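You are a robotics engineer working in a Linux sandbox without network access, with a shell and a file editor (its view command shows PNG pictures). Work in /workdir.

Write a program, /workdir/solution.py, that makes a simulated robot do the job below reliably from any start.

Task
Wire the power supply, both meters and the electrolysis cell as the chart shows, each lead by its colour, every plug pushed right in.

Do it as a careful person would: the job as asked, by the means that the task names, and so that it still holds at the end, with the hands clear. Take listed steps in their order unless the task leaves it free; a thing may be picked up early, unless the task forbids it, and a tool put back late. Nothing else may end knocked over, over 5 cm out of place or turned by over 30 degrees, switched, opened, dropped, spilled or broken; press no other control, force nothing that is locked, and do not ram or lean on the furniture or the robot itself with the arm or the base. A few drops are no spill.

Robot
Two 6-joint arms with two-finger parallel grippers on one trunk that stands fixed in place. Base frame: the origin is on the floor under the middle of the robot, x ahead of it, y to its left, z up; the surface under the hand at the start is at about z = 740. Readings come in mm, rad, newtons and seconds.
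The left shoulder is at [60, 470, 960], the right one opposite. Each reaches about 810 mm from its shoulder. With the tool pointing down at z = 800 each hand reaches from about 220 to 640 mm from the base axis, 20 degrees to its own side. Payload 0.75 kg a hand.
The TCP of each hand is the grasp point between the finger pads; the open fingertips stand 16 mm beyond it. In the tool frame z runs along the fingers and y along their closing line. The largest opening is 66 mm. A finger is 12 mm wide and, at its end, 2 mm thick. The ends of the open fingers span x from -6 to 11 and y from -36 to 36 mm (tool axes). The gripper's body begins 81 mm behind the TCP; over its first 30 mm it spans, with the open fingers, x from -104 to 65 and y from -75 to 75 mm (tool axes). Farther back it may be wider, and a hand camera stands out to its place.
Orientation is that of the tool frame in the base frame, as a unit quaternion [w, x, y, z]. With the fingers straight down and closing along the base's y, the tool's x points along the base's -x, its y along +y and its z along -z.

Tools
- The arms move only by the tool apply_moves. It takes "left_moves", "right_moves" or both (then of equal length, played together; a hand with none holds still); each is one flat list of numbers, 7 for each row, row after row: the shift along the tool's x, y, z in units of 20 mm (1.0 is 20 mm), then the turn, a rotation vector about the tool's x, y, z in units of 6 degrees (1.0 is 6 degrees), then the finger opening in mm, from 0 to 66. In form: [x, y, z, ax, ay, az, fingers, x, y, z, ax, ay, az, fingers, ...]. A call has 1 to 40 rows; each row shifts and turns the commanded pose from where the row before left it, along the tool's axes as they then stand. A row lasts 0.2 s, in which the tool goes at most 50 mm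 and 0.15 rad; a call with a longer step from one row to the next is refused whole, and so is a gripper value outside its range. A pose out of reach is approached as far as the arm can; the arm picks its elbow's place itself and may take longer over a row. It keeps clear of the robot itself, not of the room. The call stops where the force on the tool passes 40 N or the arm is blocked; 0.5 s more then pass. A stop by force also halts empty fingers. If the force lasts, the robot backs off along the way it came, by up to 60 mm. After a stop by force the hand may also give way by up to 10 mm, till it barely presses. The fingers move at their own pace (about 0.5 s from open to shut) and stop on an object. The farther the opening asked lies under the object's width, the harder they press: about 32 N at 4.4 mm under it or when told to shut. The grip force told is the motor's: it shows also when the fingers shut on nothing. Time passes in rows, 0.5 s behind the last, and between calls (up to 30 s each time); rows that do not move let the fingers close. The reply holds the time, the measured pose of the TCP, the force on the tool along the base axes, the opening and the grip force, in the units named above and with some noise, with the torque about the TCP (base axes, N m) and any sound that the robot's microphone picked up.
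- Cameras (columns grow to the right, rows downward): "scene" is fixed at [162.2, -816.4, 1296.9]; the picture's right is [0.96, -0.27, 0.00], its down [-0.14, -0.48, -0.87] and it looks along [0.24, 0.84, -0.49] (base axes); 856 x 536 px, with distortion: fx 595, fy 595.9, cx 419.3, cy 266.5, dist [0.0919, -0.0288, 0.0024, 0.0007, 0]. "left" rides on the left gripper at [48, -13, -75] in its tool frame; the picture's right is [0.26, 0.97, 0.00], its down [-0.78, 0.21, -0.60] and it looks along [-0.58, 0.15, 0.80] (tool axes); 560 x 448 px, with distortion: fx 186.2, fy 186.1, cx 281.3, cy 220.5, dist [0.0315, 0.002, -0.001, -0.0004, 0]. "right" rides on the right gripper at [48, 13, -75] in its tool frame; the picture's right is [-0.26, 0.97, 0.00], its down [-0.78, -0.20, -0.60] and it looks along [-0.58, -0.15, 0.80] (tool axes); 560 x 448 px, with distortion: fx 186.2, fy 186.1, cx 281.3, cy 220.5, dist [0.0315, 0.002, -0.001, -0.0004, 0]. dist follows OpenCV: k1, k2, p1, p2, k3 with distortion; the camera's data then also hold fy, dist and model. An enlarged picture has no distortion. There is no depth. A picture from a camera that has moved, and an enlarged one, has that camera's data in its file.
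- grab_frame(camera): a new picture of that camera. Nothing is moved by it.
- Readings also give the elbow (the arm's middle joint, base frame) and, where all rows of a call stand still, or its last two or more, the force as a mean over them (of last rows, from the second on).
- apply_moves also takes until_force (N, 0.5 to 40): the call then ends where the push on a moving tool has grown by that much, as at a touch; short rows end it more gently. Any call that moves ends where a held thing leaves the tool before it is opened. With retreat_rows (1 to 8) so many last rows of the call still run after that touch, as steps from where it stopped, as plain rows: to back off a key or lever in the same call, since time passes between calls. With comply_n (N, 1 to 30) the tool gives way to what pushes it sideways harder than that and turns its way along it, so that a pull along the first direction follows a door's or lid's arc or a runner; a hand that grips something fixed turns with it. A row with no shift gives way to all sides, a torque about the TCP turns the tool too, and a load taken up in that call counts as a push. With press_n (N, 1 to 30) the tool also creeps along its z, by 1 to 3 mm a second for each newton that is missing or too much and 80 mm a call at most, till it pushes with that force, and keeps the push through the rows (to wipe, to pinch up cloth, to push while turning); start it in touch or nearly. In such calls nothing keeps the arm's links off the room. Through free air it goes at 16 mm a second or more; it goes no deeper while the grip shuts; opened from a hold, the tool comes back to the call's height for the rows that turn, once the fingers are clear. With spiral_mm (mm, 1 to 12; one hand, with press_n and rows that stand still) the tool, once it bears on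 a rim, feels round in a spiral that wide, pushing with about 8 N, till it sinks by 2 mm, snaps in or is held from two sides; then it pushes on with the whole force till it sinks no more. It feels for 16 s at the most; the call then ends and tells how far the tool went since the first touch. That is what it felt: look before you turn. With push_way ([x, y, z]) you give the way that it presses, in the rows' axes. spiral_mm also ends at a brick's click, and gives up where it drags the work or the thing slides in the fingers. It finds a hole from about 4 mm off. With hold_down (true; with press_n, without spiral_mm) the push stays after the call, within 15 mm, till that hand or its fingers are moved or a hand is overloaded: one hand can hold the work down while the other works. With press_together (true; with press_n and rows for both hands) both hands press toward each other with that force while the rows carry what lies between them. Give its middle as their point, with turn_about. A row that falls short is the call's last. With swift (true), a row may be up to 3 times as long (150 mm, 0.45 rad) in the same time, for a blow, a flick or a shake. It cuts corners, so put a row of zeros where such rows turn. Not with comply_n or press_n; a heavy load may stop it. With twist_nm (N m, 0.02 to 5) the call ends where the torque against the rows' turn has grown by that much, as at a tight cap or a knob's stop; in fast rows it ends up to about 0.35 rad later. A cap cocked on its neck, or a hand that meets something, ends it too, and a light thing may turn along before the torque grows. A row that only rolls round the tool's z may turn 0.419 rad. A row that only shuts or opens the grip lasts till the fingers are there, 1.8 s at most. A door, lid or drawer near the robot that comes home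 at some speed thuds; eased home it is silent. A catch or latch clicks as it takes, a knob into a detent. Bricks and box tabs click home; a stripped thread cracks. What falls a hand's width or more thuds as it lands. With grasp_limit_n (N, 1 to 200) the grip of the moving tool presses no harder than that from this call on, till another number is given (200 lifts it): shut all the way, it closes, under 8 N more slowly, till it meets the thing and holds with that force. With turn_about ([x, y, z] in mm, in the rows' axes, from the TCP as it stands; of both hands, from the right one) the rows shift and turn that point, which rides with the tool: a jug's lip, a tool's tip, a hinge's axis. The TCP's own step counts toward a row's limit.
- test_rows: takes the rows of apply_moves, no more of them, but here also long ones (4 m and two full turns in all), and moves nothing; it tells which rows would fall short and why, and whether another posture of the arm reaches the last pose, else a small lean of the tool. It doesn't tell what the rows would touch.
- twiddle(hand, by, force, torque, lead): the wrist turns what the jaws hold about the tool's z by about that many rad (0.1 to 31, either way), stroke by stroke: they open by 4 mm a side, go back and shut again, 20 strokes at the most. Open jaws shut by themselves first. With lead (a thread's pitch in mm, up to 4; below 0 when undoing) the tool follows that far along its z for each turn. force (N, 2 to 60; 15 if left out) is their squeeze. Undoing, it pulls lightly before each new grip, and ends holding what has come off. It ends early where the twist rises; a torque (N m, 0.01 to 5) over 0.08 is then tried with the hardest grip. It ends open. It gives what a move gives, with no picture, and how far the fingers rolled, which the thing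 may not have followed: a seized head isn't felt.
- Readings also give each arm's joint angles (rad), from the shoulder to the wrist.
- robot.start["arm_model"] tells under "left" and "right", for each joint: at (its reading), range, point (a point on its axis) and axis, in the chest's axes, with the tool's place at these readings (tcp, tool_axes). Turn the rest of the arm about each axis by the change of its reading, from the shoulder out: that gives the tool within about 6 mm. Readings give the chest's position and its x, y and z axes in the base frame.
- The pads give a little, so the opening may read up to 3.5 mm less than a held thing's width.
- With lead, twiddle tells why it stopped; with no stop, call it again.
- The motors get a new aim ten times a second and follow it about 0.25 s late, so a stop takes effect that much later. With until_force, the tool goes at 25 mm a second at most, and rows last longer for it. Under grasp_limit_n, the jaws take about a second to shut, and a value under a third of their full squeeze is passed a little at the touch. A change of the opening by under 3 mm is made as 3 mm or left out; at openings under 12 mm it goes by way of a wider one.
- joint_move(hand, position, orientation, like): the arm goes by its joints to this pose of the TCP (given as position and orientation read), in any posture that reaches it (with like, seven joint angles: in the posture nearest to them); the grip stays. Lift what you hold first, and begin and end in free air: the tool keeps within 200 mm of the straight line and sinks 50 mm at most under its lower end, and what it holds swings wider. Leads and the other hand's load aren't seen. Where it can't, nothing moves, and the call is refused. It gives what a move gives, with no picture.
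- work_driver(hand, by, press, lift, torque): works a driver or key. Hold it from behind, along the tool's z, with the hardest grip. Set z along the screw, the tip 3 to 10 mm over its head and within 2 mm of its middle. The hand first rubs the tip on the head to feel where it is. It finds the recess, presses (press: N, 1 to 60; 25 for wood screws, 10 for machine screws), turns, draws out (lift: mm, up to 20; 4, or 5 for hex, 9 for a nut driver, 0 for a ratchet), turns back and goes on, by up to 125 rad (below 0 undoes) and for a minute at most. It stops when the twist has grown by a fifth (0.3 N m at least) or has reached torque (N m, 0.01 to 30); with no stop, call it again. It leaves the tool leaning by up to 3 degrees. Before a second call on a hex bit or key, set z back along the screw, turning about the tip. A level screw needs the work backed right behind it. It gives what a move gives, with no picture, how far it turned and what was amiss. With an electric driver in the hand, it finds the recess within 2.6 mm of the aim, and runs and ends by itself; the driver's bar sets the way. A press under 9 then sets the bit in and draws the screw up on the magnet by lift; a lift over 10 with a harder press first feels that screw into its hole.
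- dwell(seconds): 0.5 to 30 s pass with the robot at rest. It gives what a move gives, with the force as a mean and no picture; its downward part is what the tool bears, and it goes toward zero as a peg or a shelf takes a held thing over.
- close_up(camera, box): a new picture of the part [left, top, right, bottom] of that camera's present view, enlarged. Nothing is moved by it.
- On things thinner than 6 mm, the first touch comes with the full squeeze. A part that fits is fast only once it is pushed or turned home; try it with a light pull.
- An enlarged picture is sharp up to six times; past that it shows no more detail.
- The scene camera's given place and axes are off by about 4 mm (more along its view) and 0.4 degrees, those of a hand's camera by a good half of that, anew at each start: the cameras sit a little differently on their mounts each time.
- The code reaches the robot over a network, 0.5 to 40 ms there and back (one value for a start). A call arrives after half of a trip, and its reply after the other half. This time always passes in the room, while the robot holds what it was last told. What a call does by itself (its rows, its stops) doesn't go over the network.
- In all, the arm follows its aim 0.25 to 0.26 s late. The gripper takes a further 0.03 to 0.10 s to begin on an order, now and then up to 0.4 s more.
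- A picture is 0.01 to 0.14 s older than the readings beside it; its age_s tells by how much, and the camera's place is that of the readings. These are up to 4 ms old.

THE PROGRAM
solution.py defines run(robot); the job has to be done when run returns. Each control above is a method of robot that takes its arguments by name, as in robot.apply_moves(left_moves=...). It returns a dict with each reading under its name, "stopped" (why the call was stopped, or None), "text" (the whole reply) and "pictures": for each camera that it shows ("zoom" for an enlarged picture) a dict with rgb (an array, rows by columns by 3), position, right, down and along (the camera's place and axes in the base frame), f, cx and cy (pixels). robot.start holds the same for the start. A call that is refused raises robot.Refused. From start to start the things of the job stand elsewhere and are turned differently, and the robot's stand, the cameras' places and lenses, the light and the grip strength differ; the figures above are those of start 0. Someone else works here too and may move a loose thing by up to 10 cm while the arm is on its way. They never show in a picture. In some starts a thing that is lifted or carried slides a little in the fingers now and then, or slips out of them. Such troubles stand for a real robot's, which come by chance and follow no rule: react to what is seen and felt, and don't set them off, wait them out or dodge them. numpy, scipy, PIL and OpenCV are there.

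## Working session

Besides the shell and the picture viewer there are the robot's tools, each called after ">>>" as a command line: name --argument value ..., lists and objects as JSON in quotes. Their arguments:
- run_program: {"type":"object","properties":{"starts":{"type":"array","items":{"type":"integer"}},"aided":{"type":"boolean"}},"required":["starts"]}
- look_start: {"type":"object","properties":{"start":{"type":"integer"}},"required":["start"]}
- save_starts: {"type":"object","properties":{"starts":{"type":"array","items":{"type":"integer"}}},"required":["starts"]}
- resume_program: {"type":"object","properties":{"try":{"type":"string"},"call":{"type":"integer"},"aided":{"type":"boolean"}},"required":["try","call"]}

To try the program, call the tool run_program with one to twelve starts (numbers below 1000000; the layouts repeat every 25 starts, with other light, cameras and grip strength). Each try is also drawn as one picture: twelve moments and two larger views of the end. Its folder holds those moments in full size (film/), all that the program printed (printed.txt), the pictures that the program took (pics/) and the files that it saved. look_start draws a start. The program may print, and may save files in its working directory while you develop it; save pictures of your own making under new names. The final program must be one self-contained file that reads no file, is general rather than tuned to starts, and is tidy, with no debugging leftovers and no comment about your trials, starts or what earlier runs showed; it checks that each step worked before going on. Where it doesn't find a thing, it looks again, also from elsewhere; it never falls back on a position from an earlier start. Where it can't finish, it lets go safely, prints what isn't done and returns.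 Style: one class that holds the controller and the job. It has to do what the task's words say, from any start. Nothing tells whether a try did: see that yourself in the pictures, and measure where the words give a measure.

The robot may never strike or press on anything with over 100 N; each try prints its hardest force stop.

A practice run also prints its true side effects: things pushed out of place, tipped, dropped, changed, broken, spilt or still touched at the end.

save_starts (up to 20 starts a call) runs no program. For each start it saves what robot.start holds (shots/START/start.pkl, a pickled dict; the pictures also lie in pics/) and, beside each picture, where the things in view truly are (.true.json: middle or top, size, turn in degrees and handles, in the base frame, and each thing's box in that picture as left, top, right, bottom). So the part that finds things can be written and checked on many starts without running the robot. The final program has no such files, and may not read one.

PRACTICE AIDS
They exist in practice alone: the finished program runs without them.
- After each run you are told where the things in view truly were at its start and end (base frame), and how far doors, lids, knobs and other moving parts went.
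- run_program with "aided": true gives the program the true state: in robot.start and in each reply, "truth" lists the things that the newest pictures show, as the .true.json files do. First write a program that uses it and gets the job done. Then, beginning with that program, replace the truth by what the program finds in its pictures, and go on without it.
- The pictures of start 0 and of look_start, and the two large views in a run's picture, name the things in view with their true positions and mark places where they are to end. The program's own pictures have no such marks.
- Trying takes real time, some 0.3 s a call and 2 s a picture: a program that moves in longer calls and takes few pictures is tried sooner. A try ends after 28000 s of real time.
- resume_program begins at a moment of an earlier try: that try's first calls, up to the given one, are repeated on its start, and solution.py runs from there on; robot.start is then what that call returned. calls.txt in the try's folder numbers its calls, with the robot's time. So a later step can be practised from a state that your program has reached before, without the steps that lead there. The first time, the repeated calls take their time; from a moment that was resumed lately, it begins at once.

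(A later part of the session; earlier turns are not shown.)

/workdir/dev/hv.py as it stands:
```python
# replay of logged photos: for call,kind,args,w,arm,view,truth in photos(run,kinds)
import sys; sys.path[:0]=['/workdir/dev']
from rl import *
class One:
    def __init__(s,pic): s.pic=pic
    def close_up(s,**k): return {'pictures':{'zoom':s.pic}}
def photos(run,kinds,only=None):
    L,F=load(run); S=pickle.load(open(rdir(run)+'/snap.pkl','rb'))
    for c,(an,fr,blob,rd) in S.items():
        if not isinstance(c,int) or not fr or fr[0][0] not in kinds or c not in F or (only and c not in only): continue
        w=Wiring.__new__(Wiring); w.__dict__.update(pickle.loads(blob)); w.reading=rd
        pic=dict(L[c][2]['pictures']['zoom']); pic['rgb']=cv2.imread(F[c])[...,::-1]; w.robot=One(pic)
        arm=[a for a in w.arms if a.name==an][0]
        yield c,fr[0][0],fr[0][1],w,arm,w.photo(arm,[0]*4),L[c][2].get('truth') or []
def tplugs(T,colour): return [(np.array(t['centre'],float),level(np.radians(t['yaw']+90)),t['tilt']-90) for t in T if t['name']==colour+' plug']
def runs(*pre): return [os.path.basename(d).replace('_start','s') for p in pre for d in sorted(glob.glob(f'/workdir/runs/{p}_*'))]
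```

```bash
cd /workdir; sed -n 930,1371p sol.py
```

```text
        return self.strain(arm, self.grasp_pose(plug, grasp), self.grasp_pose(plug, grasp, PAD, 12, 38),
                           self.grasp_pose(drawn, grasp, above=10))

    def plan(self, plug, socket):
        """The arm, grasp and roll that serve to take a plug and to push it in, or None."""
        options = []
        for arm, tilt in product(self.arms, TILTS):
            cost = self.grasp_strain(arm, plug, Grasp(tilt)) + abs(tilt - 27) / 40
            if np.isfinite(cost):
                further, roll = self.plan_roll(arm, tilt, socket)
                if np.isfinite(further):
                    options.append((cost + further, arm, Grasp(tilt), roll))
        return min(options, key=lambda option: option[0])[1:] if options else None

    def pairs(self):
        """The loose plug that is meant for each open socket, so that no lead gets twisted."""
        pairs = {}
        for colour, plugs in self.loose.items():
            sockets = self.unwired(colour)
            if len(plugs) == 1:
                sockets.sort(key=lambda socket: np.linalg.norm(self.socket(socket)[0] - plugs[0][0]))
            pairs.update(zip(sockets, sorted(plugs, key=lambda plug: -plug[0][1])))
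        return pairs

    def ends(self, colour, waiting):
        """A lead's two plugs when all but the waiting ones are in their sockets."""
        return [waiting.get(socket) or self.plug_at(socket, PIN) for socket in CHART[colour]]

    def in_way(self, socket, colour, waiting):
        """The points of a lead that could lie over the plug for a socket."""
        points = lead_between(self.ends(colour, waiting), CORD_LENGTHS[colour])
        if socket in CHART[colour]:
            return points[:-45] if CHART[colour].index(socket) else points[45:]
        return points

    def next_socket(self):
        """The first socket of the order that covers loose plugs least and drags them least."""
        pairs = self.pairs()

        def waiting(left):
            return {socket: pairs[socket] for socket in left}

        @lru_cache(None)
        def covered(socket, colour, left):
            return cover(pairs[socket], self.in_way(socket, colour, waiting(left))) ** 2 / 30

        @lru_cache(None)
        def span(colour, left):
            return np.linalg.norm(np.subtract(*(plug[0] for plug in self.ends(colour, waiting(left)))))

        @lru_cache(None)
        def cost_from(socket, left):
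            own, rest = COLOURS[socket], left - {socket}
            lying = {colour: left.intersection(CHART[colour]) for colour in CHART}
            cost = sum(covered(socket, colour, lying[colour]) * (0.3 if len(lying[colour]) == 2 else 1)
                       for colour in CHART)
            if len(lying[own]) == 2:
                cost += 0.15 * abs(span(own, lying[own] - {socket}) - span(own, lying[own]) - 30)
                cost += sum(covered(other, own, lying[own]) for other in left - lying[own])
            return cost + min((cost_from(other, rest) for other in rest), default=0)

        return min(pairs, default=None, key=lambda socket: (self.setbacks[socket] // 4,
                                                            cost_from(socket, frozenset(pairs))))

    def grasps(self, plug, forward):
        """The arms and grasps that can take a plug from the table, the plainest first."""
        options = product((25, 12, 38, 0, 48), (0, -25, 25, -42, 42), (0, 180), (0, -16, 16))
        arms = sorted(self.arms, key=lambda arm: -arm.side * plug[0][1])
        for tilt, skew, turn, roll in sorted(options, key=lambda option: np.abs(
                np.subtract(option, (25, 0, 0, 0))) @ (0.5, 1, 0.1, 2.5)):
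            for arm in arms:
                grasp = Grasp(tilt, turn + skew, roll, forward)
                if np.isfinite(self.grasp_strain(arm, plug, grasp)):
                    yield arm, grasp

    def spots(self, plug, socket):
        """Places to lay the plug for a socket at, the clearest first."""
        mouth = self.socket(socket)[0]
        now, later = (np.vstack([self.in_way(socket, colour, waiting) for colour in CHART])
                      for waiting in (self.pairs(), {}))
        asides = np.r_[np.arange(-90, 91, 15), np.linspace(0, mouth[1] - plug[0][1], 7)]
        spots = [np.array([mouth[0] - back, plug[0][1] + aside, PLUG_Z])
                 for back, aside in product((90, 110, 130, 160), asides) if abs(aside) >= 30]
        return sorted(spots, key=lambda spot: (
            cover((spot, level(0)), now) + 0.6 * cover((spot, level(0)), later)
            + 0.15 * np.linalg.norm(spot - plug[0]) + 0.05 * abs(spot - mouth)[1]))

    def plan_relay(self, plug, socket):
        """An arm and grasp for taking a plug, and a place and grasp for laying it down.

        From there the plug can be wired, or else it is at least nearer to its socket.
        """
        heading, spots = heading_of(plug[1]), self.spots(plug, socket)
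        ahead = level(heading - np.clip(heading, -1.6, 1.6))
        ways = list(islice(self.grasps(plug, (0, 0, 7, -6)[self.setbacks[socket] % 4]), 12))
        good = (spot for spot in spots
                if all(self.plan((spot + [0, aside, 0], level(0)), socket) for aside in (-15, 15)))
        nearer = sorted(spots, key=lambda spot: abs(spot - self.socket(socket)[0])[1])
        for spot in chain(good, nearer) if ways else ():
            for arm, grasp in ways:
                laying = Grasp(grasp.tilt, 180 * (grasp.turn > 90), 0, grasp.forward)
                if np.isfinite(self.grasp_strain(arm, (spot, ahead), laying)):
                    return arm, grasp, (spot, ahead), laying
        raise Trouble("a plug lies where no hand can take it")

    # ---------------------------------------------------------------- handling

    def take(self, arm, colour, plug, grasp):
        """Picks a plug up from the table."""
        def pose(back=0.0, above=0.0):
            return self.grasp_pose(plug, grasp, arm.pad, back, above)

        def lower(above, give):
            position, axes = pose(above=above)
            return self.slide(arm, arm.pad, position + axes @ arm.pad, -UP, 3.0, give)

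        self.fresh.clear()
        # The fingers come down nearly shut, so that they part any cords that hang over the plug.
        unsure = 0.0 if arm.holds else 5.0
        arm.grip = AJAR
        self.move(arm, pose(back=4, above=32), pose(above=18 + unsure), step=6)
        skew = abs(np.tan(np.radians(grasp.turn)))
        for opening in (NARROW + unsure + 3 * (colour == "black"), OPEN + 6):
            self.set_grip(arm, opening + 17 * skew)
            pressed = lower(4 + unsure, 8) or lower(-10, 2.6)
            if (self.pose(arm)[0] - pose()[0])[2] < 6 + unsure + abs(grasp.roll) / 4:
                break
            self.move(arm, pose(above=20 + unsure), step=4, free=False)
        else:
            raise Trouble(f"something is in the fingers' way at the {colour} plug")
        self.play(arm, [(arm.command[0] + pressed * UP, arm.command[1])])
        self.grip_plug(arm)
        position, axes = self.pose(arm)
        direction = unit(np.cross(axes[:, 1], UP))
        direction = axes.T @ direction * np.sign(direction @ plug[1])
        arm.held = arm.pad - (HANDLE + grasp.forward) * direction, direction
        arm.taken = position, axes
        self.move(arm, *[(position + above * UP - back * plug[1], axes)
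                         for back, above in ((0, 6), (25, 10), (32, 28))], step=10)
        if self.sight_held(arm, colour) and grasp == Grasp(grasp.tilt):
            middle, direction = arm.held
            arm.holds.append(middle + (PAD - middle) @ direction * direction)
            arm.pad = PAD + np.clip(np.median(arm.holds, 0) - PAD, -6, 6)

    def grip_plug(self, arm):
        self.set_grip(arm, SHUT, grasp_limit_n=15)
        self.set_grip(arm, SHUT, grasp_limit_n=200)
        if not 8.5 < self.width(arm) < 12.5:
            raise Trouble("the fingers didn't close on the plug alone")

    def check_held(self, arm):
        if self.width(arm) < 7:
            raise Trouble("the plug slipped out of the fingers")

    def sight_held(self, arm, colour):
        """Measures how the plug sits in the fingers. Gives how far it is from what was thought."""
        self.check_held(arm)
        position, axes = self.pose(arm)
        plug = position + axes @ arm.held[0], axes @ arm.held[1]
        view = self.look_at(arm, [plug[0] - 27 * plug[1], plug[0] + 20 * plug[1]], 10)
        near = np.sign(arm.camera.position[1])

        def visible(points):
            return (points[:, 0] < -17) | ((points[:, 0] > 3) & (points[:, 1] * near < 2))

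        def fit(pitch, doubt):
            start = varied(plug, np.array([0, 0, -HANDLE * pitch, 0, pitch]))
            start = best_start(view, colour, start, np.arange(-8, 8.1), np.arange(-3, 3.1, 0.75), [0])[1]
            return fit_plug(view, colour, plug, np.array([3, 2, 2, 0.015, doubt]), start, visible)

        # The plug is taken to have pivoted between the pads only where that fits plainly better.
        fits = [fit(0, 0.03)]
        for pitch in (0,) if fits[0][1] > 0.5 else (0, -0.3, 0.3):
            pivoted, share = fit(pitch, 0.2)
            fits.append((pivoted, share - 0.04))
        plug, share = max(fits, key=lambda found: found[1])
        if share < 0.4:
            return 0.0
        middle = plug[0] + NEARER * (view.position - plug[0])
        before, arm.held = arm.held, (axes.T @ (middle - position), axes.T @ plug[1])
        return np.linalg.norm(arm.held[0] - before[0]) + 80 * np.linalg.norm(arm.held[1] - before[1])

    def lay_down(self, arm, pose):
        self.travel(arm, (pose[0] + 24 * UP, pose[1]), near=110)
        self.move(arm, (pose[0] + UP, pose[1]), step=8, free=False)
        self.let_go(arm)

    def let_go(self, arm):
        self.set_grip(arm, OPEN)
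        arm.held = None
        position, axes = self.pose(arm)
        self.move(arm, (position - 20 * axes[:, 2], axes), (position - 45 * axes[:, 2], axes), step=12)

    def tip(self, arm, socket):
        """Where the held plug's tip is by the readings: into the socket, to its left, above it."""
        position, axes = self.pose(arm)
        mouth, inward = self.socket(socket)
        return axes_along(inward) @ (position + axes @ (arm.held[0] + TIP * arm.held[1]) - mouth)

    def depth(self, arm, socket):
        return self.tip(arm, socket)[0]

    def enter(self, arm, colour, socket, roll):
        """Brings the held plug to a socket and leads its pin into the mouth."""
        def pose(depth, aside=0.0, above=0.0):
            middle, inward = self.plug_at(socket, depth)
            return self.carrying(arm.held, (middle + [0, aside, above] @ axes_along(inward), inward), roll)

        def advance(depth, aside, above, step, give):
            mouth, inward = self.socket(socket)
            target = mouth + [depth, aside * arm.side, above] @ axes_along(inward)
            self.slide(arm, arm.held[0] + TIP * arm.held[1], target, inward, step, give)

        if self.collides(pose(PIN), 0):
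            raise Trouble(f"the {colour} plug is held so that the hand would touch the {socket[0]}")
        self.travel(arm, pose(-36, -3 * arm.side, 25))
        self.move(arm, pose(-34, -3 * arm.side), pose(-26, -3 * arm.side), step=8)
        self.check_held(arm)
        if not self.sight_sockets(arm, [socket], 10, 0.2):
            raise Trouble(f"the socket of the {socket[0]} isn't where it was")
        for aim in AIMS:
            for _ in range(3):
                self.move(arm, pose(-26), pose(-15, 0, 1), step=4)
                if self.sight_held(arm, colour) < 3.5:
                    break
            self.sight_sockets(arm, [socket], 5, 0.2)
            advance(-5, *aim, 2.5, 8)
            self.sight_sockets(arm, [socket], 3, 0.2)
            advance(5.5, *aim, 2.0, 4.0)
            self.check_held(arm)
            self.loosen(socket[0], 3, 0.5, 0.005)
            self.sight_sockets(arm, [socket], 6, 0.2)
            if self.depth(arm, socket) > 2.5 and np.linalg.norm(self.tip(arm, socket)[1:]) < 5:
                return
            self.move(arm, pose(-10), step=4, free=False)
        raise Trouble(f"the {colour} plug didn't find its socket")

    def push(self, arm, socket):
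        """Pushes the held plug along its socket, harder and harder, till it snaps in.

        The joints are springs, so a force is made by commanding each beyond its place. The plug
        is rocked so that it can't jam. A device that gives way comes to lie square to its rail.
        """
        mouth, inward = self.socket(socket)
        heading, tip = heading_of(inward), arm.held[0] + TIP * arm.held[1]
        axes = self.pose(arm)[1]
        axes = rotation(np.cross(axes @ arm.held[1], inward)) @ axes
        _, line, height = self.tip(arm, socket) * [1, 1, 0.3]
        force, lift, twist, self.snapped = 6.0, 0.0, 0.0, False
        for stroke in range(20):
            position, now = self.pose(arm)
            depth, aside, _ = self.tip(arm, socket)
            point = np.r_[(position + now @ tip)[:2], mouth[2] + height]
            squared = max((depth - 13) / 150, (aside - line) / PIVOT * np.sign(heading))
            turn = -np.sign(heading) * np.clip(squared, 0, abs(heading))
            stray = aside - line - np.clip(aside - line, *sorted((0, PIVOT * heading)))
            goal = rotation(UP * turn) @ axes
            if stroke:
                lift = np.clip(lift + 0.8 * (point - goal @ tip - position)[2], -6, 6)
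                twist = np.clip(twist + 0.6 * turn_of(goal @ now.T)[2], -0.06, 0.06)
            goal = rotation(UP * twist) @ goal
            joints = self.joints_for(arm, (point + 2 * inward + lift * UP - goal @ tip, goal), arm.joints)
            if joints is None:
                break
            jacobian = forward(arm, joints)[2]
            way = np.sign(np.linalg.lstsq(jacobian, np.r_[inward, 0, 0, 0], rcond=None)[0])
            rock = (force - 6) * np.array([0, 0.16 * (-1) ** stroke, 0.28])
            loads = (np.outer([0.7, 1, 1, 1, 0.6], [force, -np.clip(0.5 * stray, -3, 3), 0])
                     + np.outer([0, 1, -1, 0, 0], rock))
            self.play(arm, [
                self.aim(arm, joints + jacobian.T @ np.r_[load, np.cross(goal @ tip, load)] / STIFFNESS, way)
                for load in loads @ axes_along(level(heading + turn))])
            if self.depth(arm, socket) < depth + 2:
                force += 2.5
            if self.snapped or force > 27 or self.depth(arm, socket) > 38 or self.width(arm) < 7:
                break
        self.play(arm, [self.aim(arm, arm.joints, 0)] * 2)
        self.loosen(socket[0], 10, 5, 0.06)
        mouth_shift = max(0.0, self.depth(arm, socket) - (19 if self.snapped else 13))
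        self.state[self.slots[socket[0]]][:2] += mouth_shift * inward[:2]

    def sight_plugged(self, arm, colour, socket):
        """Looks how deep a plug is in its socket."""
        self.sight_device(arm, socket)
        home = self.plug_at(socket, PIN)
        view = self.look_at(arm, [home[0]], 36)

        def visible(points):
            return points[:, 0] < (-4 if colour == "black" else TIP)

        contrast, start = best_start(view, colour, home, np.arange(-14, 2.1, 1), np.arange(-2, 2.1, 1), [0], visible)
        plug, share = fit_plug(view, colour, home, np.array([8, 1, 0.3, 0.03, 0.01]), start, visible)
        if share < 0.4 or contrast < 0.1:
            return None
        return PIN + (plug[0] - home[0]) @ home[1]

    def retake(self, arm, socket, depth):
        """Takes hold of a plug that is part of the way in."""
        (cost, roll), tilt = min(((self.plan_roll(arm, tilt, socket), tilt) for tilt in TILTS),
                                 key=lambda option: option[0][0] + abs(option[1] - 27) / 40)
        if not np.isfinite(cost):
            raise Trouble("the socket is out of this arm's reach")
        plug = self.plug_at(socket, depth)
        position, axes = self.carrying(self.held_at(tilt), plug, roll)
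        position = position - axes @ (arm.pad - PAD)
        arm.grip = OPEN
        self.travel(arm, (position - 45 * axes[:, 2], axes))
        self.move(arm, (position - 14 * axes[:, 2], axes), step=8)
        self.sight_sockets(arm, [socket], 5, 0.2)
        shift = self.plug_at(socket, depth)[0] - plug[0]
        self.slide(arm, np.zeros(3), position + shift, axes[:, 2], 3.0, 6)
        self.grip_plug(arm)
        position, axes = self.pose(arm)
        return axes.T @ (plug[0] + shift - position), axes.T @ plug[1]

    def seat(self, arm, colour, socket):
        """Sees to it that a plug which is in its socket gets right home."""
        deep = 0
        for _ in range(7):
            depth = self.sight_plugged(arm, colour, socket)
            if depth is None:
                self.plugged.discard(socket)
                self.home.discard(socket)
                self.loose[colour].append(self.plug_at(socket, -20))
                self.fresh.clear()
                raise Trouble(f"the {colour} plug is out of its socket")
            deep += depth > PIN - 0.8
            if depth > PIN - 2 and (socket in self.home or deep > 2):
                self.home.add(socket)
                return
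            self.home.discard(socket)
            arm.held = self.retake(arm, socket, depth)
            self.push_and_let_go(arm, socket)
        raise Trouble(f"the {colour} plug doesn't go home")

    def push_and_let_go(self, arm, socket):
        self.push(arm, socket)
        if self.snapped:
            self.home.add(socket)
        self.let_go(arm)

    # ---------------------------------------------------------------- the job

    def relay(self, plug, socket):
        """Lays the plug for a socket down at a better place."""
        colour = COLOURS[socket]
        self.setbacks[socket] += 1
        arm, grasp, spot, laying = self.plan_relay(plug, socket)
        seen, _ = self.sight_loose(arm, colour, plug, grasp)
        self.take(arm, colour, seen, grasp)
        self.lay_down(arm, self.grasp_pose(spot, laying, arm.pad))
        self.replace(colour, seen, [spot])
        self.setbacks[socket] = 0
        self.relays[socket] += 1
        self.search(colour)

    def wire(self, plug, socket):
        """Takes a plug and pushes it into its socket, unless it first has to be laid elsewhere."""
        colour, way = COLOURS[socket], self.plan(plug, socket)
        if way is None or self.setbacks[socket] % 4:
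            return self.relay(plug, socket)
        arm, grasp, roll = way
        self.sight_device(arm, socket)
        seen, entangled = self.sight_loose(arm, colour, plug, grasp)
        if entangled and self.relays[socket] < 3:
            return self.relay(seen, socket)
        self.setbacks[socket] += 1
        self.take(arm, colour, seen, grasp)
        self.enter(arm, colour, socket, roll)
        self.replace(colour, seen, [])
        self.plugged.add(socket)
        self.setbacks[socket] = 0
        self.push_and_let_go(arm, socket)
        self.seat(arm, colour, socket)
        if self.unwired(colour):
            self.search(colour)

    def wire_next(self):
        """Wires the plug whose turn it is; but first clears away any that its cord would cover."""
        socket = self.next_socket()
        if COLOURS[socket] not in self.fresh:
            return self.search(COLOURS[socket])
        mouth, inward = self.socket(socket)
        lane = mouth - np.outer(np.arange(0, 120, 4), inward)
        pairs = self.pairs()
        for other, plug in pairs.items():
            if other != socket and self.relays[other] + self.setbacks[other] < 2 and cover(plug, lane) > 33:
                return self.relay(plug, other)
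        self.wire(pairs[socket], socket)

    def arm_for(self, socket):
        return min(self.arms, key=lambda arm: min(
            self.plan_roll(arm, tilt, socket)[0] for tilt in TILTS) - 1e-3 * arm.side * self.socket(socket)[0][1])

    def inspect(self, socket):
        self.seat(self.arm_for(socket), COLOURS[socket], socket)

    def put_back(self, arm):
        """Lays a plug that the hand still holds where it was taken from, and opens the fingers."""
        if arm.held is not None and self.width(arm) > 7:
            position, axes = self.pose(arm)
            self.move(arm, (position - 25 * axes @ arm.held[1] + 2 * UP, axes), step=6, free=False)
            self.lay_down(arm, arm.taken)
        elif arm.grip < OPEN:
            self.let_go(arm)

    def attempt(self, step, *arguments):
        """Does a step; if that fails, frees the hands."""
        try:
            step(*arguments)
        except (Trouble, self.robot.Refused) as trouble:
            print(f"A step failed: {trouble}.")
            for arm in self.arms:
                for remedy in (self.put_back, self.let_go):
                    try:
                        remedy(arm)
                        break
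                    except Trouble:
                        pass

    def run(self):
        self.attempt(self.survey)
        for _ in range(3 if len(self.located) == len(DEVICES) else 0):
            for colour in filter(self.unwired, CHART):
                self.attempt(self.search, colour)
            for _ in range(70):
                if self.pairs():
                    self.attempt(self.wire_next)
            for socket in sorted(self.plugged, key=lambda socket: self.socket(socket)[0][1]):
                self.attempt(self.inspect, socket)
            if len(self.home) == 2 * len(CHART):
                break
        for arm in self.arms:
            self.attempt(self.park, arm)
        for colour, sockets in CHART.items():
            for name, index in sockets:
                if (name, index) not in self.home:
                    print(f"Not done: the {colour} lead isn't home in socket {index + 1} of the {name}.")


def run(robot):
    Wiring(robot).run()
```

```bash
cd /workdir; cat dev/wrap.py; cat dev/mk.sh; cat dev/ed.py; cat dev/t31.py; cat dev/t32.py
```

```text
# ======== dev logging ========
import pickle as _pk, time as _tm, sys as _sys, traceback as _tb
np.set_printoptions(precision=1, suppress=True, linewidth=220)
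_MAXT=12; _LOG=[]; _OUT=[None]; _TRUTH={}; _W=[None]
def _P(*a):
    if _OUT[0] is None: _OUT[0]=open('log.txt','w')
    print(*a,file=_OUT[0],flush=True)
class _Rec:
    def __init__(s,r): s._r=r; s.start=r.start; s.Refused=getattr(r,'Refused',Exception); s.n=0; _LOG.append(('start',{},_strip(r.start)))
    def __getattr__(s,name):
        def f(**k):
            o=getattr(s._r,name)(**k); s.n+=1; _LOG.append((name,k,_strip(o))); _TRUTH['now']=o.get('truth') or []
            for t in _TRUTH['now']:
                if 'plug' not in t['name']: _TRUTH[t['name']]=t
            if o.get('stopped'): _P('   STOPPED',s.n,o['stopped'][:75])
            if name=='apply_moves':
                x=[l for l in o['text'].split('\n') if not l.startswith(('left_','right_','chest','clock','left joints','right joints','stops so far','stopped in','truth')) and l.strip()]
                if x: _P('   TEXT',s.n,x)
            return o
        return f
def _strip(o): return {k:({c:{a:b for a,b in p.items() if a!='rgb'} for c,p in v.items()} if k=='pictures' else v) for k,v in o.items()}
def _pl(p): return f"{p[0]} h{np.degrees(heading_of(p[1])):.1f} p{np.degrees(np.arcsin(p[1][2])):.1f}"
def _tp(colour,near):
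    T=[t for t in _TRUTH.get('now',[]) if t['name']==colour+' plug']
    if not T: return ''
    t=min(T,key=lambda t:np.linalg.norm(np.array(t['centre'])-near)); return f"true {t['centre']} h{(t['yaw']+270)%360-180:.0f} p{t['tilt']-90}"
def _held(w,arm):
    p,R=w.pose(arm); return p+R@arm.held[0],R@arm.held[1]
def _tip(w,arm,so):
    m,a=_held(w,arm); s,i=w.socket(so); return axes_along(i)@(m+TIP*a-s)
def _wrap(name,after=None,before=None):
    f=getattr(Wiring,name)
    def g(w,*a,**k):
        b=before(w,*a,**k) if before else None
        try: r=f(w,*a,**k)
        except Trouble as e:
            if name in('wire_next','inspect'): 
                _P(f'[{w.robot.n}] TROUBLE',e); _TRUTH['n']=_TRUTH.get('n',0)+1
                if _TRUTH['n']>=_MAXT: raise RuntimeError('too many troubles')
            raise
        t=after(w,r,b,*a,**k) if after else None
        if t: _P(f"[{w.robot.n} {w.reading['clock']:.0f}s] {name}",t)
        return r
    setattr(Wiring,name,g)
def _dev(w): return ' '.join(f"{n[:3]} {w.state[s][0]:.1f},{w.state[s][1]:.1f},{np.degrees(w.state[s][2]):.1f}" for n,s in w.slots.items())
def _tdev(n):
    t=_TRUTH.get({'supply':'power supply','cell':'electrolysis cell'}.get(n,n))
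    if not t: return ''
    h=np.radians(t['yaw']+90); return f"true {np.array(t['centre'][:2])-60*level(h)[:2]} {t['yaw']+90:.0f}"
def _err(w,arm): return f"t{w.state[arm.slot][:3]} w{np.degrees(forward(arm,arm.joints)[2][3:]@w.state[arm.slot][3:])}"
_wrap('survey_from',lambda w,r,b,arm,*a:f"{arm.name} {_dev(w)} {_err(w,arm)}")
_wrap('search',lambda w,r,b,c:f"{c} calls {w.robot.n-b} "+' | '.join(_pl(p)+' '+_tp(c,p[0]) for p in w.loose[c]),lambda w,c:w.robot.n)
_wrap('sight_loose',lambda w,r,b,arm,c,p,*a:f"{c} {_pl(r[0])} {_tp(c,r[0][0])} {'OVERLAIN' if r[1] else ''}")
_wrap('plan_relay',lambda w,r,b,p,so:f"{so} {r[0].name} {tuple(r[1])} from {_pl(p)} to {_pl(r[2])}")
_wrap('take',lambda w,r,b,arm,c,p,tilt,*a:f"{arm.name} {c} {tuple(tilt)} width {w.width(arm)} grip {w.reading[arm.name+'_finger_force']}")
_wrap('set_grip',lambda w,r,b,arm,o,**k:f"{k} pad {w.pose(arm)[0]+w.pose(arm)[1]@PAD} F {w.reading[arm.name+'_ft_force']} w {w.width(arm)} {w.reading[arm.name+'_finger_force']}" if o==0 else None)
_wrap('sight_held',lambda w,r,b,arm,c:f"{_pl(_held(w,arm))} {_tp(c,_held(w,arm)[0])} change {arm.held[0]-b[0]} {np.degrees(np.cross(b[1],arm.held[1]))} pad {arm.pad}",lambda w,arm,c:arm.held)
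_wrap('absorb',lambda w,r,b,arm,d:_TRUTH.update(seen=[(s[0][:3],s[1],round(float(x.share),2)) for s,x in d.items()]))
_wrap('sight_sockets',lambda w,r,b,arm,so,*a,**k:f"{_TRUTH['seen'] if r else 'NONE '+str(so)} moved {w.state[w.slots[so[0][0]]]*[1,1,57.3]-b[0]} hand {w.state[arm.slot][:3]-b[1]} now {w.state[w.slots[so[0][0]]]*[1,1,57.3]} {_tdev(so[0][0])}",lambda w,arm,so,*a,**k:(w.state[w.slots[so[0][0]]]*[1,1,57.3],w.state[arm.slot][:3].copy()))
_wrap('enter',lambda w,r,b,arm,c,so,ro:f"{c} {so} roll {ro} tip {_tip(w,arm,so)}",lambda w,arm,c,so,ro:_TRUTH.update(so=so,c=c))
_wrap('retake',lambda w,r,b,arm,so,d:_TRUTH.update(so=so,c=COLOURS[so]) or f"{arm.name} {so}")
_wrap('push',lambda w,r,b,arm,so:f"{so} calls {w.robot.n-b} snapped {w.snapped}",lambda w,*a:w.robot.n)
_wrap('locate',lambda w,r,b,n,y:f"{n} {_dev(w)}")
_wrap('inspect')
_wrap('sight_plugged',lambda w,r,b,arm,c,so:f"{c} {so} depth {r and round(r,1)} {_tp(c,w.socket(so)[0])}")
def _play(w,r,b,arm,*a,**k):
    if arm.held is not None and 'so' in _TRUTH and np.linalg.norm(_tip(w,arm,_TRUTH['so']))<30:
        return f"tip {_tip(w,arm,_TRUTH['so'])} h{np.degrees(heading_of(_held(w,arm)[1])):.1f} F {w.reading[arm.name+'_ft_force']} w {w.width(arm)} {_tp(_TRUTH['c'],_held(w,arm)[0])} {_tdev(_TRUTH['so'][0])}"
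_SNAP={}
def _snap(w,arm,box):
    import copy; fr=[(f.f_code.co_name,{k:v for k,v in f.f_locals.items() if k in('colour','socket','sockets','reach','share','plug','x','y','depth')}) for f,_ in _tb.walk_stack(_sys._getframe(2)) if f.f_code.co_name in('sight_sockets','sight_held','sight_loose','overview','sight_plugged','survey_from')][:1]
    _SNAP[w.robot.n+1]=(arm.name,fr,_pk.dumps({k:v for k,v in w.__dict__.items() if k not in('robot','reading')}),_strip(w.reading))
_wrap('photo',None,_snap)
_wrap('play',_play)
def _snap2(w,*a):
    _SNAP[('w',w.robot.n)]=(None,a,_pk.dumps({k:v for k,v in w.__dict__.items() if k not in('robot','reading')}),_strip(w.reading))
_wrap('wire_next',None,_snap2)
_RESUME=None; _EXP=None
def run(robot):
    r=_Rec(robot); t=_tm.time()
    try:
        if _RESUME:
            import glob as _g
            sn=_pk.load(open(_g.glob(f'/workdir/runs/{_RESUME[0]}*')[0]+'/snap.pkl','rb'))[_RESUME[1]]
            w=Wiring.__new__(Wiring); w.__dict__.update(_pk.loads(sn[2])); w.robot=r; w.reading=sn[3]; r.n=_RESUME[1] if isinstance(_RESUME[1],int) else _RESUME[1][1]
            Wiring.survey=lambda w:None
        else: w=Wiring(r)
        (_EXP or Wiring.run)(w); _P('END',len(w.home),'calls',r.n,'real',round(_tm.time()-t))
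    except Exception: _P(_tb.format_exc()[-1500:]); print('CRASH')
    finally: _pk.dump(_LOG,open('log.pkl','wb')); _pk.dump(_SNAP,open('snap.pkl','wb'))
cd /workdir; cat sol.py dev/wrap.py $1 > solution.py; python3 -m py_compile solution.py
s=None
def load(f):
    global s,name; name=f; s=open(f).read()
def save(): open(name,'w').write(s)
def rep(a,b,n=1):
    global s
    assert s.count(a)>=1,a
    s=s.replace(a,b) if n==0 else s.replace(a,b,n)
def between(a,b,new):
    global s
    i=s.index(a); j=s.index(b,i); s=s[:i]+new+s[j:]
# finder benchmark on cases.pkl: python3 t31.py black|other|all [v]
from hv import *
from multiprocessing import Pool
cv2.setNumThreads(1)
C=pickle.load(open('/workdir/dev/cases.pkl','rb'))
def prep(x):
    v=Record(**vars(x['view'])); v.rgb=v.rgb.astype(np.float32); v.log=np.log(v.rgb+10)
    return v,np.unpackbits(x['hid'])[:v.size[0]*v.size[1]].reshape(v.size[::-1])>0
def job(i):
    x=C[i]; v,hid=prep(x); F=find_plugs(v,x['colour'],x['low'],x['high'],hid,x['least'],x['likely']); hits=[]; used=set()
    for t,inside in x['T']:
        m=[(q,p,j) for j,(q,p) in enumerate(F) if np.linalg.norm((p[0]-t[0])[:2])<24 and p[1]@t[1]>.9]
        if m: used.add(m[0][2])
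        if inside: hits.append((m[0][0],np.degrees(heading_of(m[0][1][1])-heading_of(t[1])),(m[0][1][0]-t[0])@t[1]) if m else (0,np.nan,np.nan))
    return hits,[q for j,(q,p) in enumerate(F) if j not in used]
if __name__=='__main__':
    I=[i for i,x in enumerate(C) if sys.argv[1] in('all','black' if x['colour']=='black' else 'other')]
    R=Pool(2).map(job,I)
    for k in('overview','sight_loose'):
        H=np.array([h for i,r in zip(I,R) if C[i]['k']==k for h in r[0]]); F=np.array([f for i,r in zip(I,R) if C[i]['k']==k for f in r[1]])
        print(k,len(H),'missed',(H[:,0]==0).sum(),'q<.15',(H[:,0]<.15).sum(),'q<.3',(H[:,0]<.3).sum(),'median q %.2f'%np.median(H[:,0]),'|head|>5:',(np.abs(H[:,1])>5).sum(),'false',len(F),'>.1',(F>.1).sum(),'>.2',(F>.2).sum(),'>.3',(F>.3).sum())
    if len(sys.argv)>2: print(' '.join(f"{i}={C[i]['run']}:{C[i]['c']}({min([h[0] for h in r[0]] or [9]):.2f}/{max(r[1] or [0]):.2f})" for i,r in zip(I,R) if any(h[0]<.12 for h in r[0]) or any(f>.2 for f in r[1])))
# stage scores at the true plug for cases
from t31 import *
ims=[]
for i in map(int,sys.argv[1:]):
    x=C[i]; v0,hid=prep(x); v=uncrossed(v0,x['colour']); col=x['colour']
    for t,inside in x['T']:
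        if not inside: continue
        c,s=best_start(v,col,t[:2],np.arange(-15,16,1.5),np.arange(-15,16,1),np.arange(-10,11,5))
        p,share=fit_plug(v,col,s,np.array([5,5,.3,.3,.01]))
        body,table=(np.nanmedian(sample(v0.rgb,plug_pixels(v,p,np.array([list(product(np.arange(-14.,9,2),a,[0]))])))[0],0) for a in((-3,0,3),(-18,-14,14,18)))
        print(i,'contrast %.2f share %.2f'%(c,share),colour_of(v,p),'cord %.2f'%cord_contrast(v,col,p),'body',body,'table',table,'off',(p[0]-t[0])[:2])
        px=project(v,p[0]).astype(int); R=int(45*v.focus[0]/np.linalg.norm(p[0]-v.position))
        for u in (v0,v):
            im=np.ascontiguousarray(u.rgb[...,::-1].astype(np.uint8))
            if u is v:
                for q in plug_pixels(v,p,outline(v,p,40)[0]): cv2.circle(im,tuple(q.astype(int)),1,(255,0,255),-1)
            ims.append(cv2.resize(cv2.getRectSubPix(im,(2*R,2*R),tuple(map(float,px))),(200,200)))
while len(ims)%6: ims.append(ims[0]*0)
cv2.imwrite('/workdir/v/m.png',np.vstack([np.hstack(ims[i:i+6]) for i in range(0,len(ims),6)]))
```

```bash
cd /workdir; ls runs | tail -12; cat dev/t17.py | head -40; grep -n "enter\|push " runs/024_start118*/log.txt | head -8
```

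```text
021_start19
021_start23
021_start3
021_start7
024_start10
024_start109
024_start118
024_start123
024_start129
024_start16
024_start3
024_start7
# table of pushes
import sys,re,glob
for f in sorted(sum([glob.glob(f'/workdir/runs/{r}*/log.txt') for r in sys.argv[1].split(',')],[])):
    rows=[]; arm='?'; ent=None; n=0
    L=open(f).read().split('\n')
    for i,l in enumerate(L):
        m=re.search(r'\] (take|retake) (\w+)',l)
        if m: arm=m[2][0]; kind=m[1]
        if re.search(r'\] (enter|retake) ',l): ent=i
        m=re.search(r"\[(\d+) .*push \('(\w+)', (\d)\) calls (\d+) snapped (\w+)",l)
        if m and kind=='take':
            P=[x for x in L[ent-4:i] if ' play tip' in x and 'true' in x]
            def g(x):
                a=re.search(r'tip \[(.*?)\] h(\S+) F.*?true \[(.*?)\] h(\S+) p(\S+)( true \[(.*?)\] (\S+))?',x)
                return a and (a[1].split(),a[4],a[5],a[7] and a[7].split(),a[8])
            a,b=g(P[0]),g(P[-1]); d=next((x for x in L[i:] if 'sight_plugged' in x),'depth ?').split('depth ')[1].split()[0]
            if not a or not b or not a[3]: continue
            if len(sys.argv)>2 or m[5]=='False': print(f.split('/')[-2][9:],m[1],arm,m[2][:4],m[3],'n',m[4],m[5][0],'d',d,'| dev yaw',a[4],'->',b[4],'slid %.0f,%.0f'%(float(b[3][0])-float(a[3][0]),float(b[3][1])-float(a[3][1])),'| plug h',a[1],'->',b[1],'p',b[2],'tip',' '.join(b[0]))
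37:[82 112s] enter black ('cell', 2) roll 0 tip [6.8 0.3 0.5]
44:[87 119s] push ('cell', 2) calls 5 snapped True
75:[137 179s] enter green ('cell', 1) roll 0 tip [ 4.2  0.2 -0.3]
84:[144 189s] push ('cell', 1) calls 7 snapped True
116:[196 250s] enter black ('supply', 0) roll 0 tip [ 4.8 -0.5 -0.3]
125:[203 260s] push ('supply', 0) calls 7 snapped True
157:[253 317s] enter green ('voltmeter', 0) roll 0 tip [ 3.7 -0.  -0.6]
168:[262 331s] push ('voltmeter', 0) calls 9 snapped True
```

```bash
cd /workdir; sed -n 30,44p runs/024_start118*/log.txt | cut -c1-200; echo; sed -n 150,168p runs/024_start118*/log.txt | cut -c1-200; echo; grep -n "didn't find" runs/024_start3/log.txt | head -3
```

```text
[76 108s] play tip [-0.2  0.1  1.1] h4.1 F [-4.9, -4.7, 1.3] w 10.7 true [506.0, -127.0, 775.0] h5 p1 true [529.1 -98.2] 4
[77 109s] play tip [1.1 0.  0.5] h4.1 F [-5.0, -4.5, 1.7] w 10.7 true [507.0, -126.0, 775.0] h5 p1 true [529.1 -98.2] 4
[78 109s] play tip [1.4 0.  0.4] h4.1 F [-5.8, -5.8, 2.9] w 10.7 true [507.0, -126.0, 775.0] h5 p1 true [529.1 -98.2] 4
[79 110s] play tip [ 2.7 -0.   0.4] h3.9 F [-7.3, -5.8, 3.4] w 10.7 true [508.0, -126.0, 775.0] h4 p1 true [529.1 -98.2] 4
[80 111s] play tip [3.6 0.2 0.4] h3.8 F [-11.1, -7.9, 4.5] w 10.7 true [509.0, -126.0, 775.0] h4 p1 true [529.1 -98.2] 4
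[81 112s] play tip [ 6.6 -0.1  0.5] h4.2 F [-6.4, -5.0, 1.7] w 10.7 true [513.0, -126.0, 775.0] h5 p1 true [529.1 -98.2] 4
[82 112s] sight_sockets [('cel', 2, 0.47)] moved [-0.3 -0.3 -0. ] hand [-0.1  0.2  0.1] now [533.6 -92.2   3.7] true [529.1 -98.2] 4
[82 112s] enter black ('cell', 2) roll 0 tip [6.8 0.3 0.5]
[83 114s] play tip [8.6 0.6 0.5] h3.2 F [-7.6, -4.4, 3.3] w 10.7 true [514.0, -125.0, 774.0] h4 p1 true [529.1 -98.2] 4
[84 115s] play tip [9.4 0.7 0.5] h3.4 F [-12.0, -3.5, 3.6] w 10.7 true [515.0, -125.0, 774.0] h4 p1 true [529.1 -98.2] 4
[85 117s] play tip [10.2  0.6  0.3] h3.5 F [-13.3, -5.2, 5.2] w 10.7 true [516.0, -125.0, 774.0] h4 p1 true [529.1 -98.2] 4
   TEXT 86 ['heard: snap']
[86 118s] play tip [14.3  0.3  0.8] h3.8 F [-10.1, -2.7, 2.0] w 10.7 true [520.0, -125.0, 774.0] h5 p2 true [529.1 -98.2] 4
[87 119s] play tip [14.4  0.5  0.6] h3.9 F [-1.4, -1.3, 3.2] w 10.7 true [520.0, -125.0, 774.0] h5 p2 true [529.1 -98.2] 4
[87 119s] push ('cell', 2) calls 5 snapped True

[247 314s] play tip [0.5 1.1 0.7] h-0.1 F [-4.6, -2.3, 0.7] w 10.7 true [509.0, -268.0, 775.0] h1 p3 true [ 535. -293.] 0
[248 314s] play tip [0.9 0.2 0.5] h-0.1 F [-5.2, -2.4, 0.7] w 10.7 true [509.0, -269.0, 775.0] h1 p3 true [ 535. -293.] 0
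[249 315s] play tip [ 1.3 -0.   0.1] h0.2 F [-6.5, -2.6, 0.7] w 10.7 true [509.0, -269.0, 775.0] h1 p3 true [ 535. -293.] 0
[250 316s] play tip [ 2.9 -0.2 -0.6] h0.2 F [-7.2, -3.5, 0.7] w 10.7 true [511.0, -269.0, 774.0] h1 p2 true [ 535. -293.] 0
[251 316s] play tip [ 3.5 -0.3 -0.7] h0.3 F [-8.5, -2.6, 0.5] w 10.7 true [512.0, -269.0, 774.0] h1 p2 true [ 535. -293.] 0
[252 317s] play tip [ 4.9  0.1 -0.3] h0.3 F [-7.7, -1.6, -1.5] w 10.7 true [513.0, -269.0, 774.0] h2 p2 true [ 535. -293.] 0
[253 317s] sight_sockets [('vol', 0, 0.49)] moved [1.3 0.1 0. ] hand [ 0.1 -0.1 -0.3] now [ 539.1 -287.7   -0. ] true [ 535. -293.] 0
[253 317s] enter green ('voltmeter', 0) roll 0 tip [ 3.7 -0.  -0.6]
[254 319s] play tip [ 6.6  0.6 -0.7] h0.2 F [-5.6, -0.2, 1.1] w 10.7 true [516.0, -268.0, 774.0] h1 p3 true [ 535. -292.] -1
[255 321s] play tip [ 8.4  0.5 -0.8] h-0.4 F [-8.4, -2.0, 4.9] w 10.7 true [518.0, -268.0, 774.0] h1 p3 true [ 535. -292.] -1
[256 322s] play tip [ 8.5  0.3 -1. ] h-0.3 F [-10.6, -2.7, 2.5] w 10.7 true [518.0, -268.0, 774.0] h1 p2 true [ 535. -292.] -1
[257 324s] play tip [ 8.7  0.2 -1. ] h-0.1 F [-12.2, -1.2, 3.6] w 10.7 true [518.0, -268.0, 774.0] h1 p2 true [ 535. -292.] -1
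[258 325s] play tip [ 9.2  0.1 -1.1] h0.1 F [-13.5, -1.8, 1.9] w 10.7 true [519.0, -269.0, 774.0] h1 p2 true [ 536. -293.] 0
[259 327s] play tip [10.9 -1.  -0.5] h-0.3 F [-12.1, 0.7, -0.8] w 10.7 true [520.0, -269.0, 774.0] h1 p2 true [ 536. -293.] 0
[260 328s] play tip [11.3 -0.9 -0.4] h0.5 F [-16.0, -1.4, 1.9] w 10.7 true [520.0, -270.0, 774.0] h2 p2 true [ 536. -293.] 0
   TEXT 261 ['heard: snap']
[261 330s] play tip [15.9 -0.9  2.2] h0.2 F [-10.9, -0.6, -0.6] w 10.7 true [525.0, -270.0, 776.0] h1 p-1 true [ 536. -293.] 0
[262 331s] play tip [15.6 -0.6  1.7] h-0.0 F [-0.2, 1.0, -3.0] w 10.7 true [525.0, -270.0, 776.0] h1 p-1 true [ 536. -293.] 0
[262 331s] push ('voltmeter', 0) calls 9 snapped True

157:[219] TROUBLE the green plug didn't find its socket
270:[371] TROUBLE the green plug didn't find its socket
386:[522] TROUBLE the green plug didn't find its socket
```

```bash
cd /workdir; grep -n "STOPPED\|TROUBLE\|set_grip {'grasp_limit_n': 15\|take " runs/024_start16/log.txt | cut -c1-150 | head -60; cat dev/t29.py; cat dev/t28.py
```

```text
14:[68 110s] set_grip {'grasp_limit_n': 15} pad [376.1 -45.3 744.3] F [-2.3, -5.0, 3.8] w 11.0 13.6
17:[71 113s] take right green (25, 0, 0, 0) width 10.6 grip 24.2
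67:[136 181s] set_grip {'grasp_limit_n': 15} pad [ 380.4 -409.6  743.7] F [-7.8, -1.8, 11.1] w 10.8 12.2
70:[139 185s] take right blue (15, 0, 0, 0) width 10.6 grip 21.4
106:   STOPPED 189 stopped in row 1 (right hand): the force on the tool passed its limit at 50
107:[189] TROUBLE the right arm was stopped
111:[207 270s] set_grip {'grasp_limit_n': 15} pad [ 413.4 -286.7  744.5] F [-0.1, 0.9, 5.2] w 11.0 14.2
114:[210 274s] take right blue (25, 0, 0, 7) width 10.6 grip 23.9
118:[232 304s] set_grip {'grasp_limit_n': 15} pad [ 387.2 -228.   743.4] F [-2.4, -2.3, 3.3] w 11.0 15.5
121:[235 308s] take right blue (15, 0, 0, 0) width 11.0 grip 14.7
157:[286 365s] set_grip {'grasp_limit_n': 15} pad [ 399.  -169.4  743. ] F [-4.0, -4.3, 4.8] w 11.0 14.1
160:[289 369s] take right green (15, 0, 0, 0) width 10.8 grip 23.8
197:[343 437s] set_grip {'grasp_limit_n': 15} pad [384.7  -3.8 744.2] F [-1.5, -3.3, 3.7] w 10.8 14.6
200:[346 440s] take right yellow (25, 0, 0, 0) width 10.4 grip 24.2
298:[444] TROUBLE the yellow plug didn't find its socket
302:[473 560s] set_grip {'grasp_limit_n': 15} pad [386.8  86.8 743.5] F [-3.1, 3.8, 4.1] w 11.0 13.1
305:[476 564s] take left yellow (25, 0, 0, 0) width 10.6 grip 23.8
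335:   STOPPED 506 stopped in row 5 (left hand): the arm was blocked; the commanded pose is no
346:[528 628s] set_grip {'grasp_limit_n': 15} pad [423.3 -24.7 744.2] F [-3.6, -6.8, 5.3] w 11.0 15.2
349:[531 632s] take right yellow (25, 0, 0, 7) width 10.8 grip 14.8
353:[553 663s] set_grip {'grasp_limit_n': 15} pad [388.2 -61.  744.3] F [-1.4, 0.6, 7.3] w 11.0 14.5
356:[556 667s] take right yellow (25, 0, 0, 0) width 10.6 grip 23.4
392:[607 726s] set_grip {'grasp_limit_n': 15} pad [402.1 320.1 743.9] F [-1.5, 1.6, 1.2] w 10.8 14.2
395:[610 729s] take left red (30, 0, 0, 0) width 10.6 grip 23.5
431:[659 786s] set_grip {'grasp_limit_n': 15} pad [405.  215.9 744.9] F [-2.9, 1.1, 10.0] w 11.0 13.1
434:[662 790s] take left red (25, 0, 0, 0) width 10.6 grip 24.0
469:[724 877s] set_grip {'grasp_limit_n': 15} pad [397.5 128.2 744. ] F [-4.5, 6.0, 7.8] w 10.8 14.7
472:[727 880s] take left black (25, 0, 0, 0) width 10.8 grip 14.4
475:[730] TROUBLE the socket of the supply isn't where it was
479:[756 930s] set_grip {'grasp_limit_n': 15} pad [406.3 127.  744. ] F [-3.4, 6.5, 7.8] w 11.0 11.6
482:[759 934s] take left black (25, 0, 0, 7) width 10.6 grip 21.7
486:[785 974s] set_grip {'grasp_limit_n': 15} pad [370.7 209.6 743.7] F [-1.9, 2.1, 6.8] w 11.0 12.0
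489:[788 978s] take left black (25, 0, 0, 0) width 10.6 grip 22.0
492:[791] TROUBLE the socket of the supply isn't where it was
496:[816 1024s] set_grip {'grasp_limit_n': 15} pad [378.8 210.2 743.8] F [-1.4, 2.0, 2.5] w 11.0 12.6
499:[819 1028s] take left black (25, 0, 0, 7) width 10.6 grip 22.0
503:[846 1067s] set_grip {'grasp_limit_n': 15} pad [383.1 245.2 743.9] F [-6.9, 3.4, 12.0] w 11.0 13.2
506:[849 1070s] take left black (25, 0, 0, 0) width 10.6 grip 24.0
509:[852] TROUBLE the socket of the supply isn't where it was
513:[877 1117s] set_grip {'grasp_limit_n': 15} pad [393.5 246.5 744.1] F [-2.0, 2.6, 2.5] w 11.0 12.6
516:[880 1120s] take left black (25, 0, 0, 7) width 10.6 grip 24.0
520:[906 1159s] set_grip {'grasp_limit_n': 15} pad [382.8 221.5 743.9] F [-1.5, 2.0, 3.2] w 10.8 14.0
523:[909 1163s] take left black (25, 0, 0, 0) width 10.6 grip 23.7
526:[912] TROUBLE the socket of the supply isn't where it was
530:[938 1209s] set_grip {'grasp_limit_n': 15} pad [391.1 222.8 743.8] F [-6.3, 6.6, 12.5] w 10.8 14.9
533:[941 1212s] take left black (25, 0, 0, 7) width 10.8 grip 15.1
537:[968 1253s] set_grip {'grasp_limit_n': 15} pad [384.1 258.1 743.5] F [-5.5, 2.5, 8.9] w 11.0 13.8
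540:[971 1257s] take left black (25, 0, 0, 0) width 10.6 grip 24.5
543:[974] TROUBLE the socket of the supply isn't where it was
547:   STOPPED 998 stopped in row 1 (left hand): the force on the tool passed its limit at 40 
548:[998] TROUBLE the left arm was stopped
552:[1020 1338s] set_grip {'grasp_limit_n': 15} pad [381.  256.5 743.6] F [-3.6, 4.4, 6.1] w 10.8 13.2
555:[1023 1341s] take left black (25, 0, 0, -6) width 10.4 grip 24.5
559:[1053 1390s] set_grip {'grasp_limit_n': 15} pad [381.5 234.4 743.6] F [-0.9, 1.2, 2.5] w 10.8 14.0
562:[1056 1394s] take left black (25, 0, 0, 0) width 10.6 grip 24.5
596:[1105 1450s] set_grip {'grasp_limit_n': 15} pad [ 388.6 -256.   744.9] F [-3.9, -0.3, 8.9] w 10.8 13.9
599:[1108 1454s] take right black (25, 0, 0, 0) width 10.6 grip 24.4
694:[1203] TROUBLE the black plug didn't find its socket
698:[1228 1569s] set_grip {'grasp_limit_n': 15} pad [ 406.3 -256.8  744.8] F [-3.1, -0.8, 10.9] w 11.0 13.9
701:[1231 1573s] take right black (25, 0, 0, 7) width 10.8 grip 24.5
from rl import *
run,a,b=sys.argv[1],int(sys.argv[2]),int(sys.argv[3])
J=joints(run); L,_=load(run); S=pickle.load(open(rdir(run)+'/snap.pkl','rb'))
k=max(c for c in S if isinstance(c,int) and c<=a); w=Wiring.__new__(Wiring); w.__dict__.update(pickle.loads(S[k][2]))
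for i in range(a,b+1):
    if i in J:
        r=J[i]; n=r.arm.name; arm=[x for x in w.arms if x.name==n][0]; p,R=corrected(*forward(r.arm,r.q),w.state[arm.slot])
        print(i,len(r.path),'pad',p+R@PAD,'cmd-meas',r.path[-1][0]-np.array(r.o[n+'_position']),'F',r.o[n+'_ft_force'],'w',r.o[n+'_gripper_width'],(r.o['stopped'] or '')[:30])
print('err',w.state[arm.slot][:3],'pad',arm.pad)
from hv import *
from multiprocessing import Pool
import copy
G=(1,1.6,2.2,3.5)
def job(run):
    out=[]
    for c,k,a,w,arm,view,T in photos(run,['sight_sockets']):
        if 'sockets' not in a or len(a['sockets'])<2 or len(out)>11: continue
        S=a['sockets']; side=w.face(S[0][0])[1][1]; D={}
        for so in S:
            d=find_discs(view,w.socket(so)[0],side,(16,16),(8.8,DISC,10.2),0.8)
            if d: D[so]=d[0]
        if len(D)<2: continue
        (s0,d0),*_,(s1,d1)=D.items(); true=DEVICES[s0[0]].sockets[s0[1]][0]-DEVICES[s0[0]].sockets[s1[1]][0]
        r=[]
        for g in G:
            v=copy.copy(view); v.rgb=255*(view.rgb/255)**g
            e=[fit_disc(v,d.centre,side,DISC*np.linalg.norm(d.centre-view.position)/np.linalg.norm(d.place-view.position),0.8) for d in (d0,d1)]
            r.append(100*((e[0].place-e[1].place)@side/true-1) if all(e) else np.nan)
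        ang=np.arange(24)*np.pi/12; P=d0.centre+12.5*(np.outer(np.cos(ang),side)+np.outer(np.sin(ang),UP))
        out.append((np.nanmedian(sample(view.rgb,project(view,P)[None])[0,:,1]),*r))
    return run,np.array(out)
O=Pool(2).map(job,runs('020','024'))
for run,A in O: print(run,len(A),'face %3d..%3d'%(A[:,0].min(),A[:,0].max()),'bias%',np.nanmean(A[:,1:],0),'sd',np.nanstd(A[:,1:],0))
A=np.vstack([a for _,a in O])
for lo,hi in ((0,100),(100,150),(150,200),(200,230),(230,256)):
    m=(A[:,0]>=lo)&(A[:,0]<hi); print(lo,m.sum(),np.nanmean(A[m,1:],0),np.nanstd(A[m,1:],0))
```

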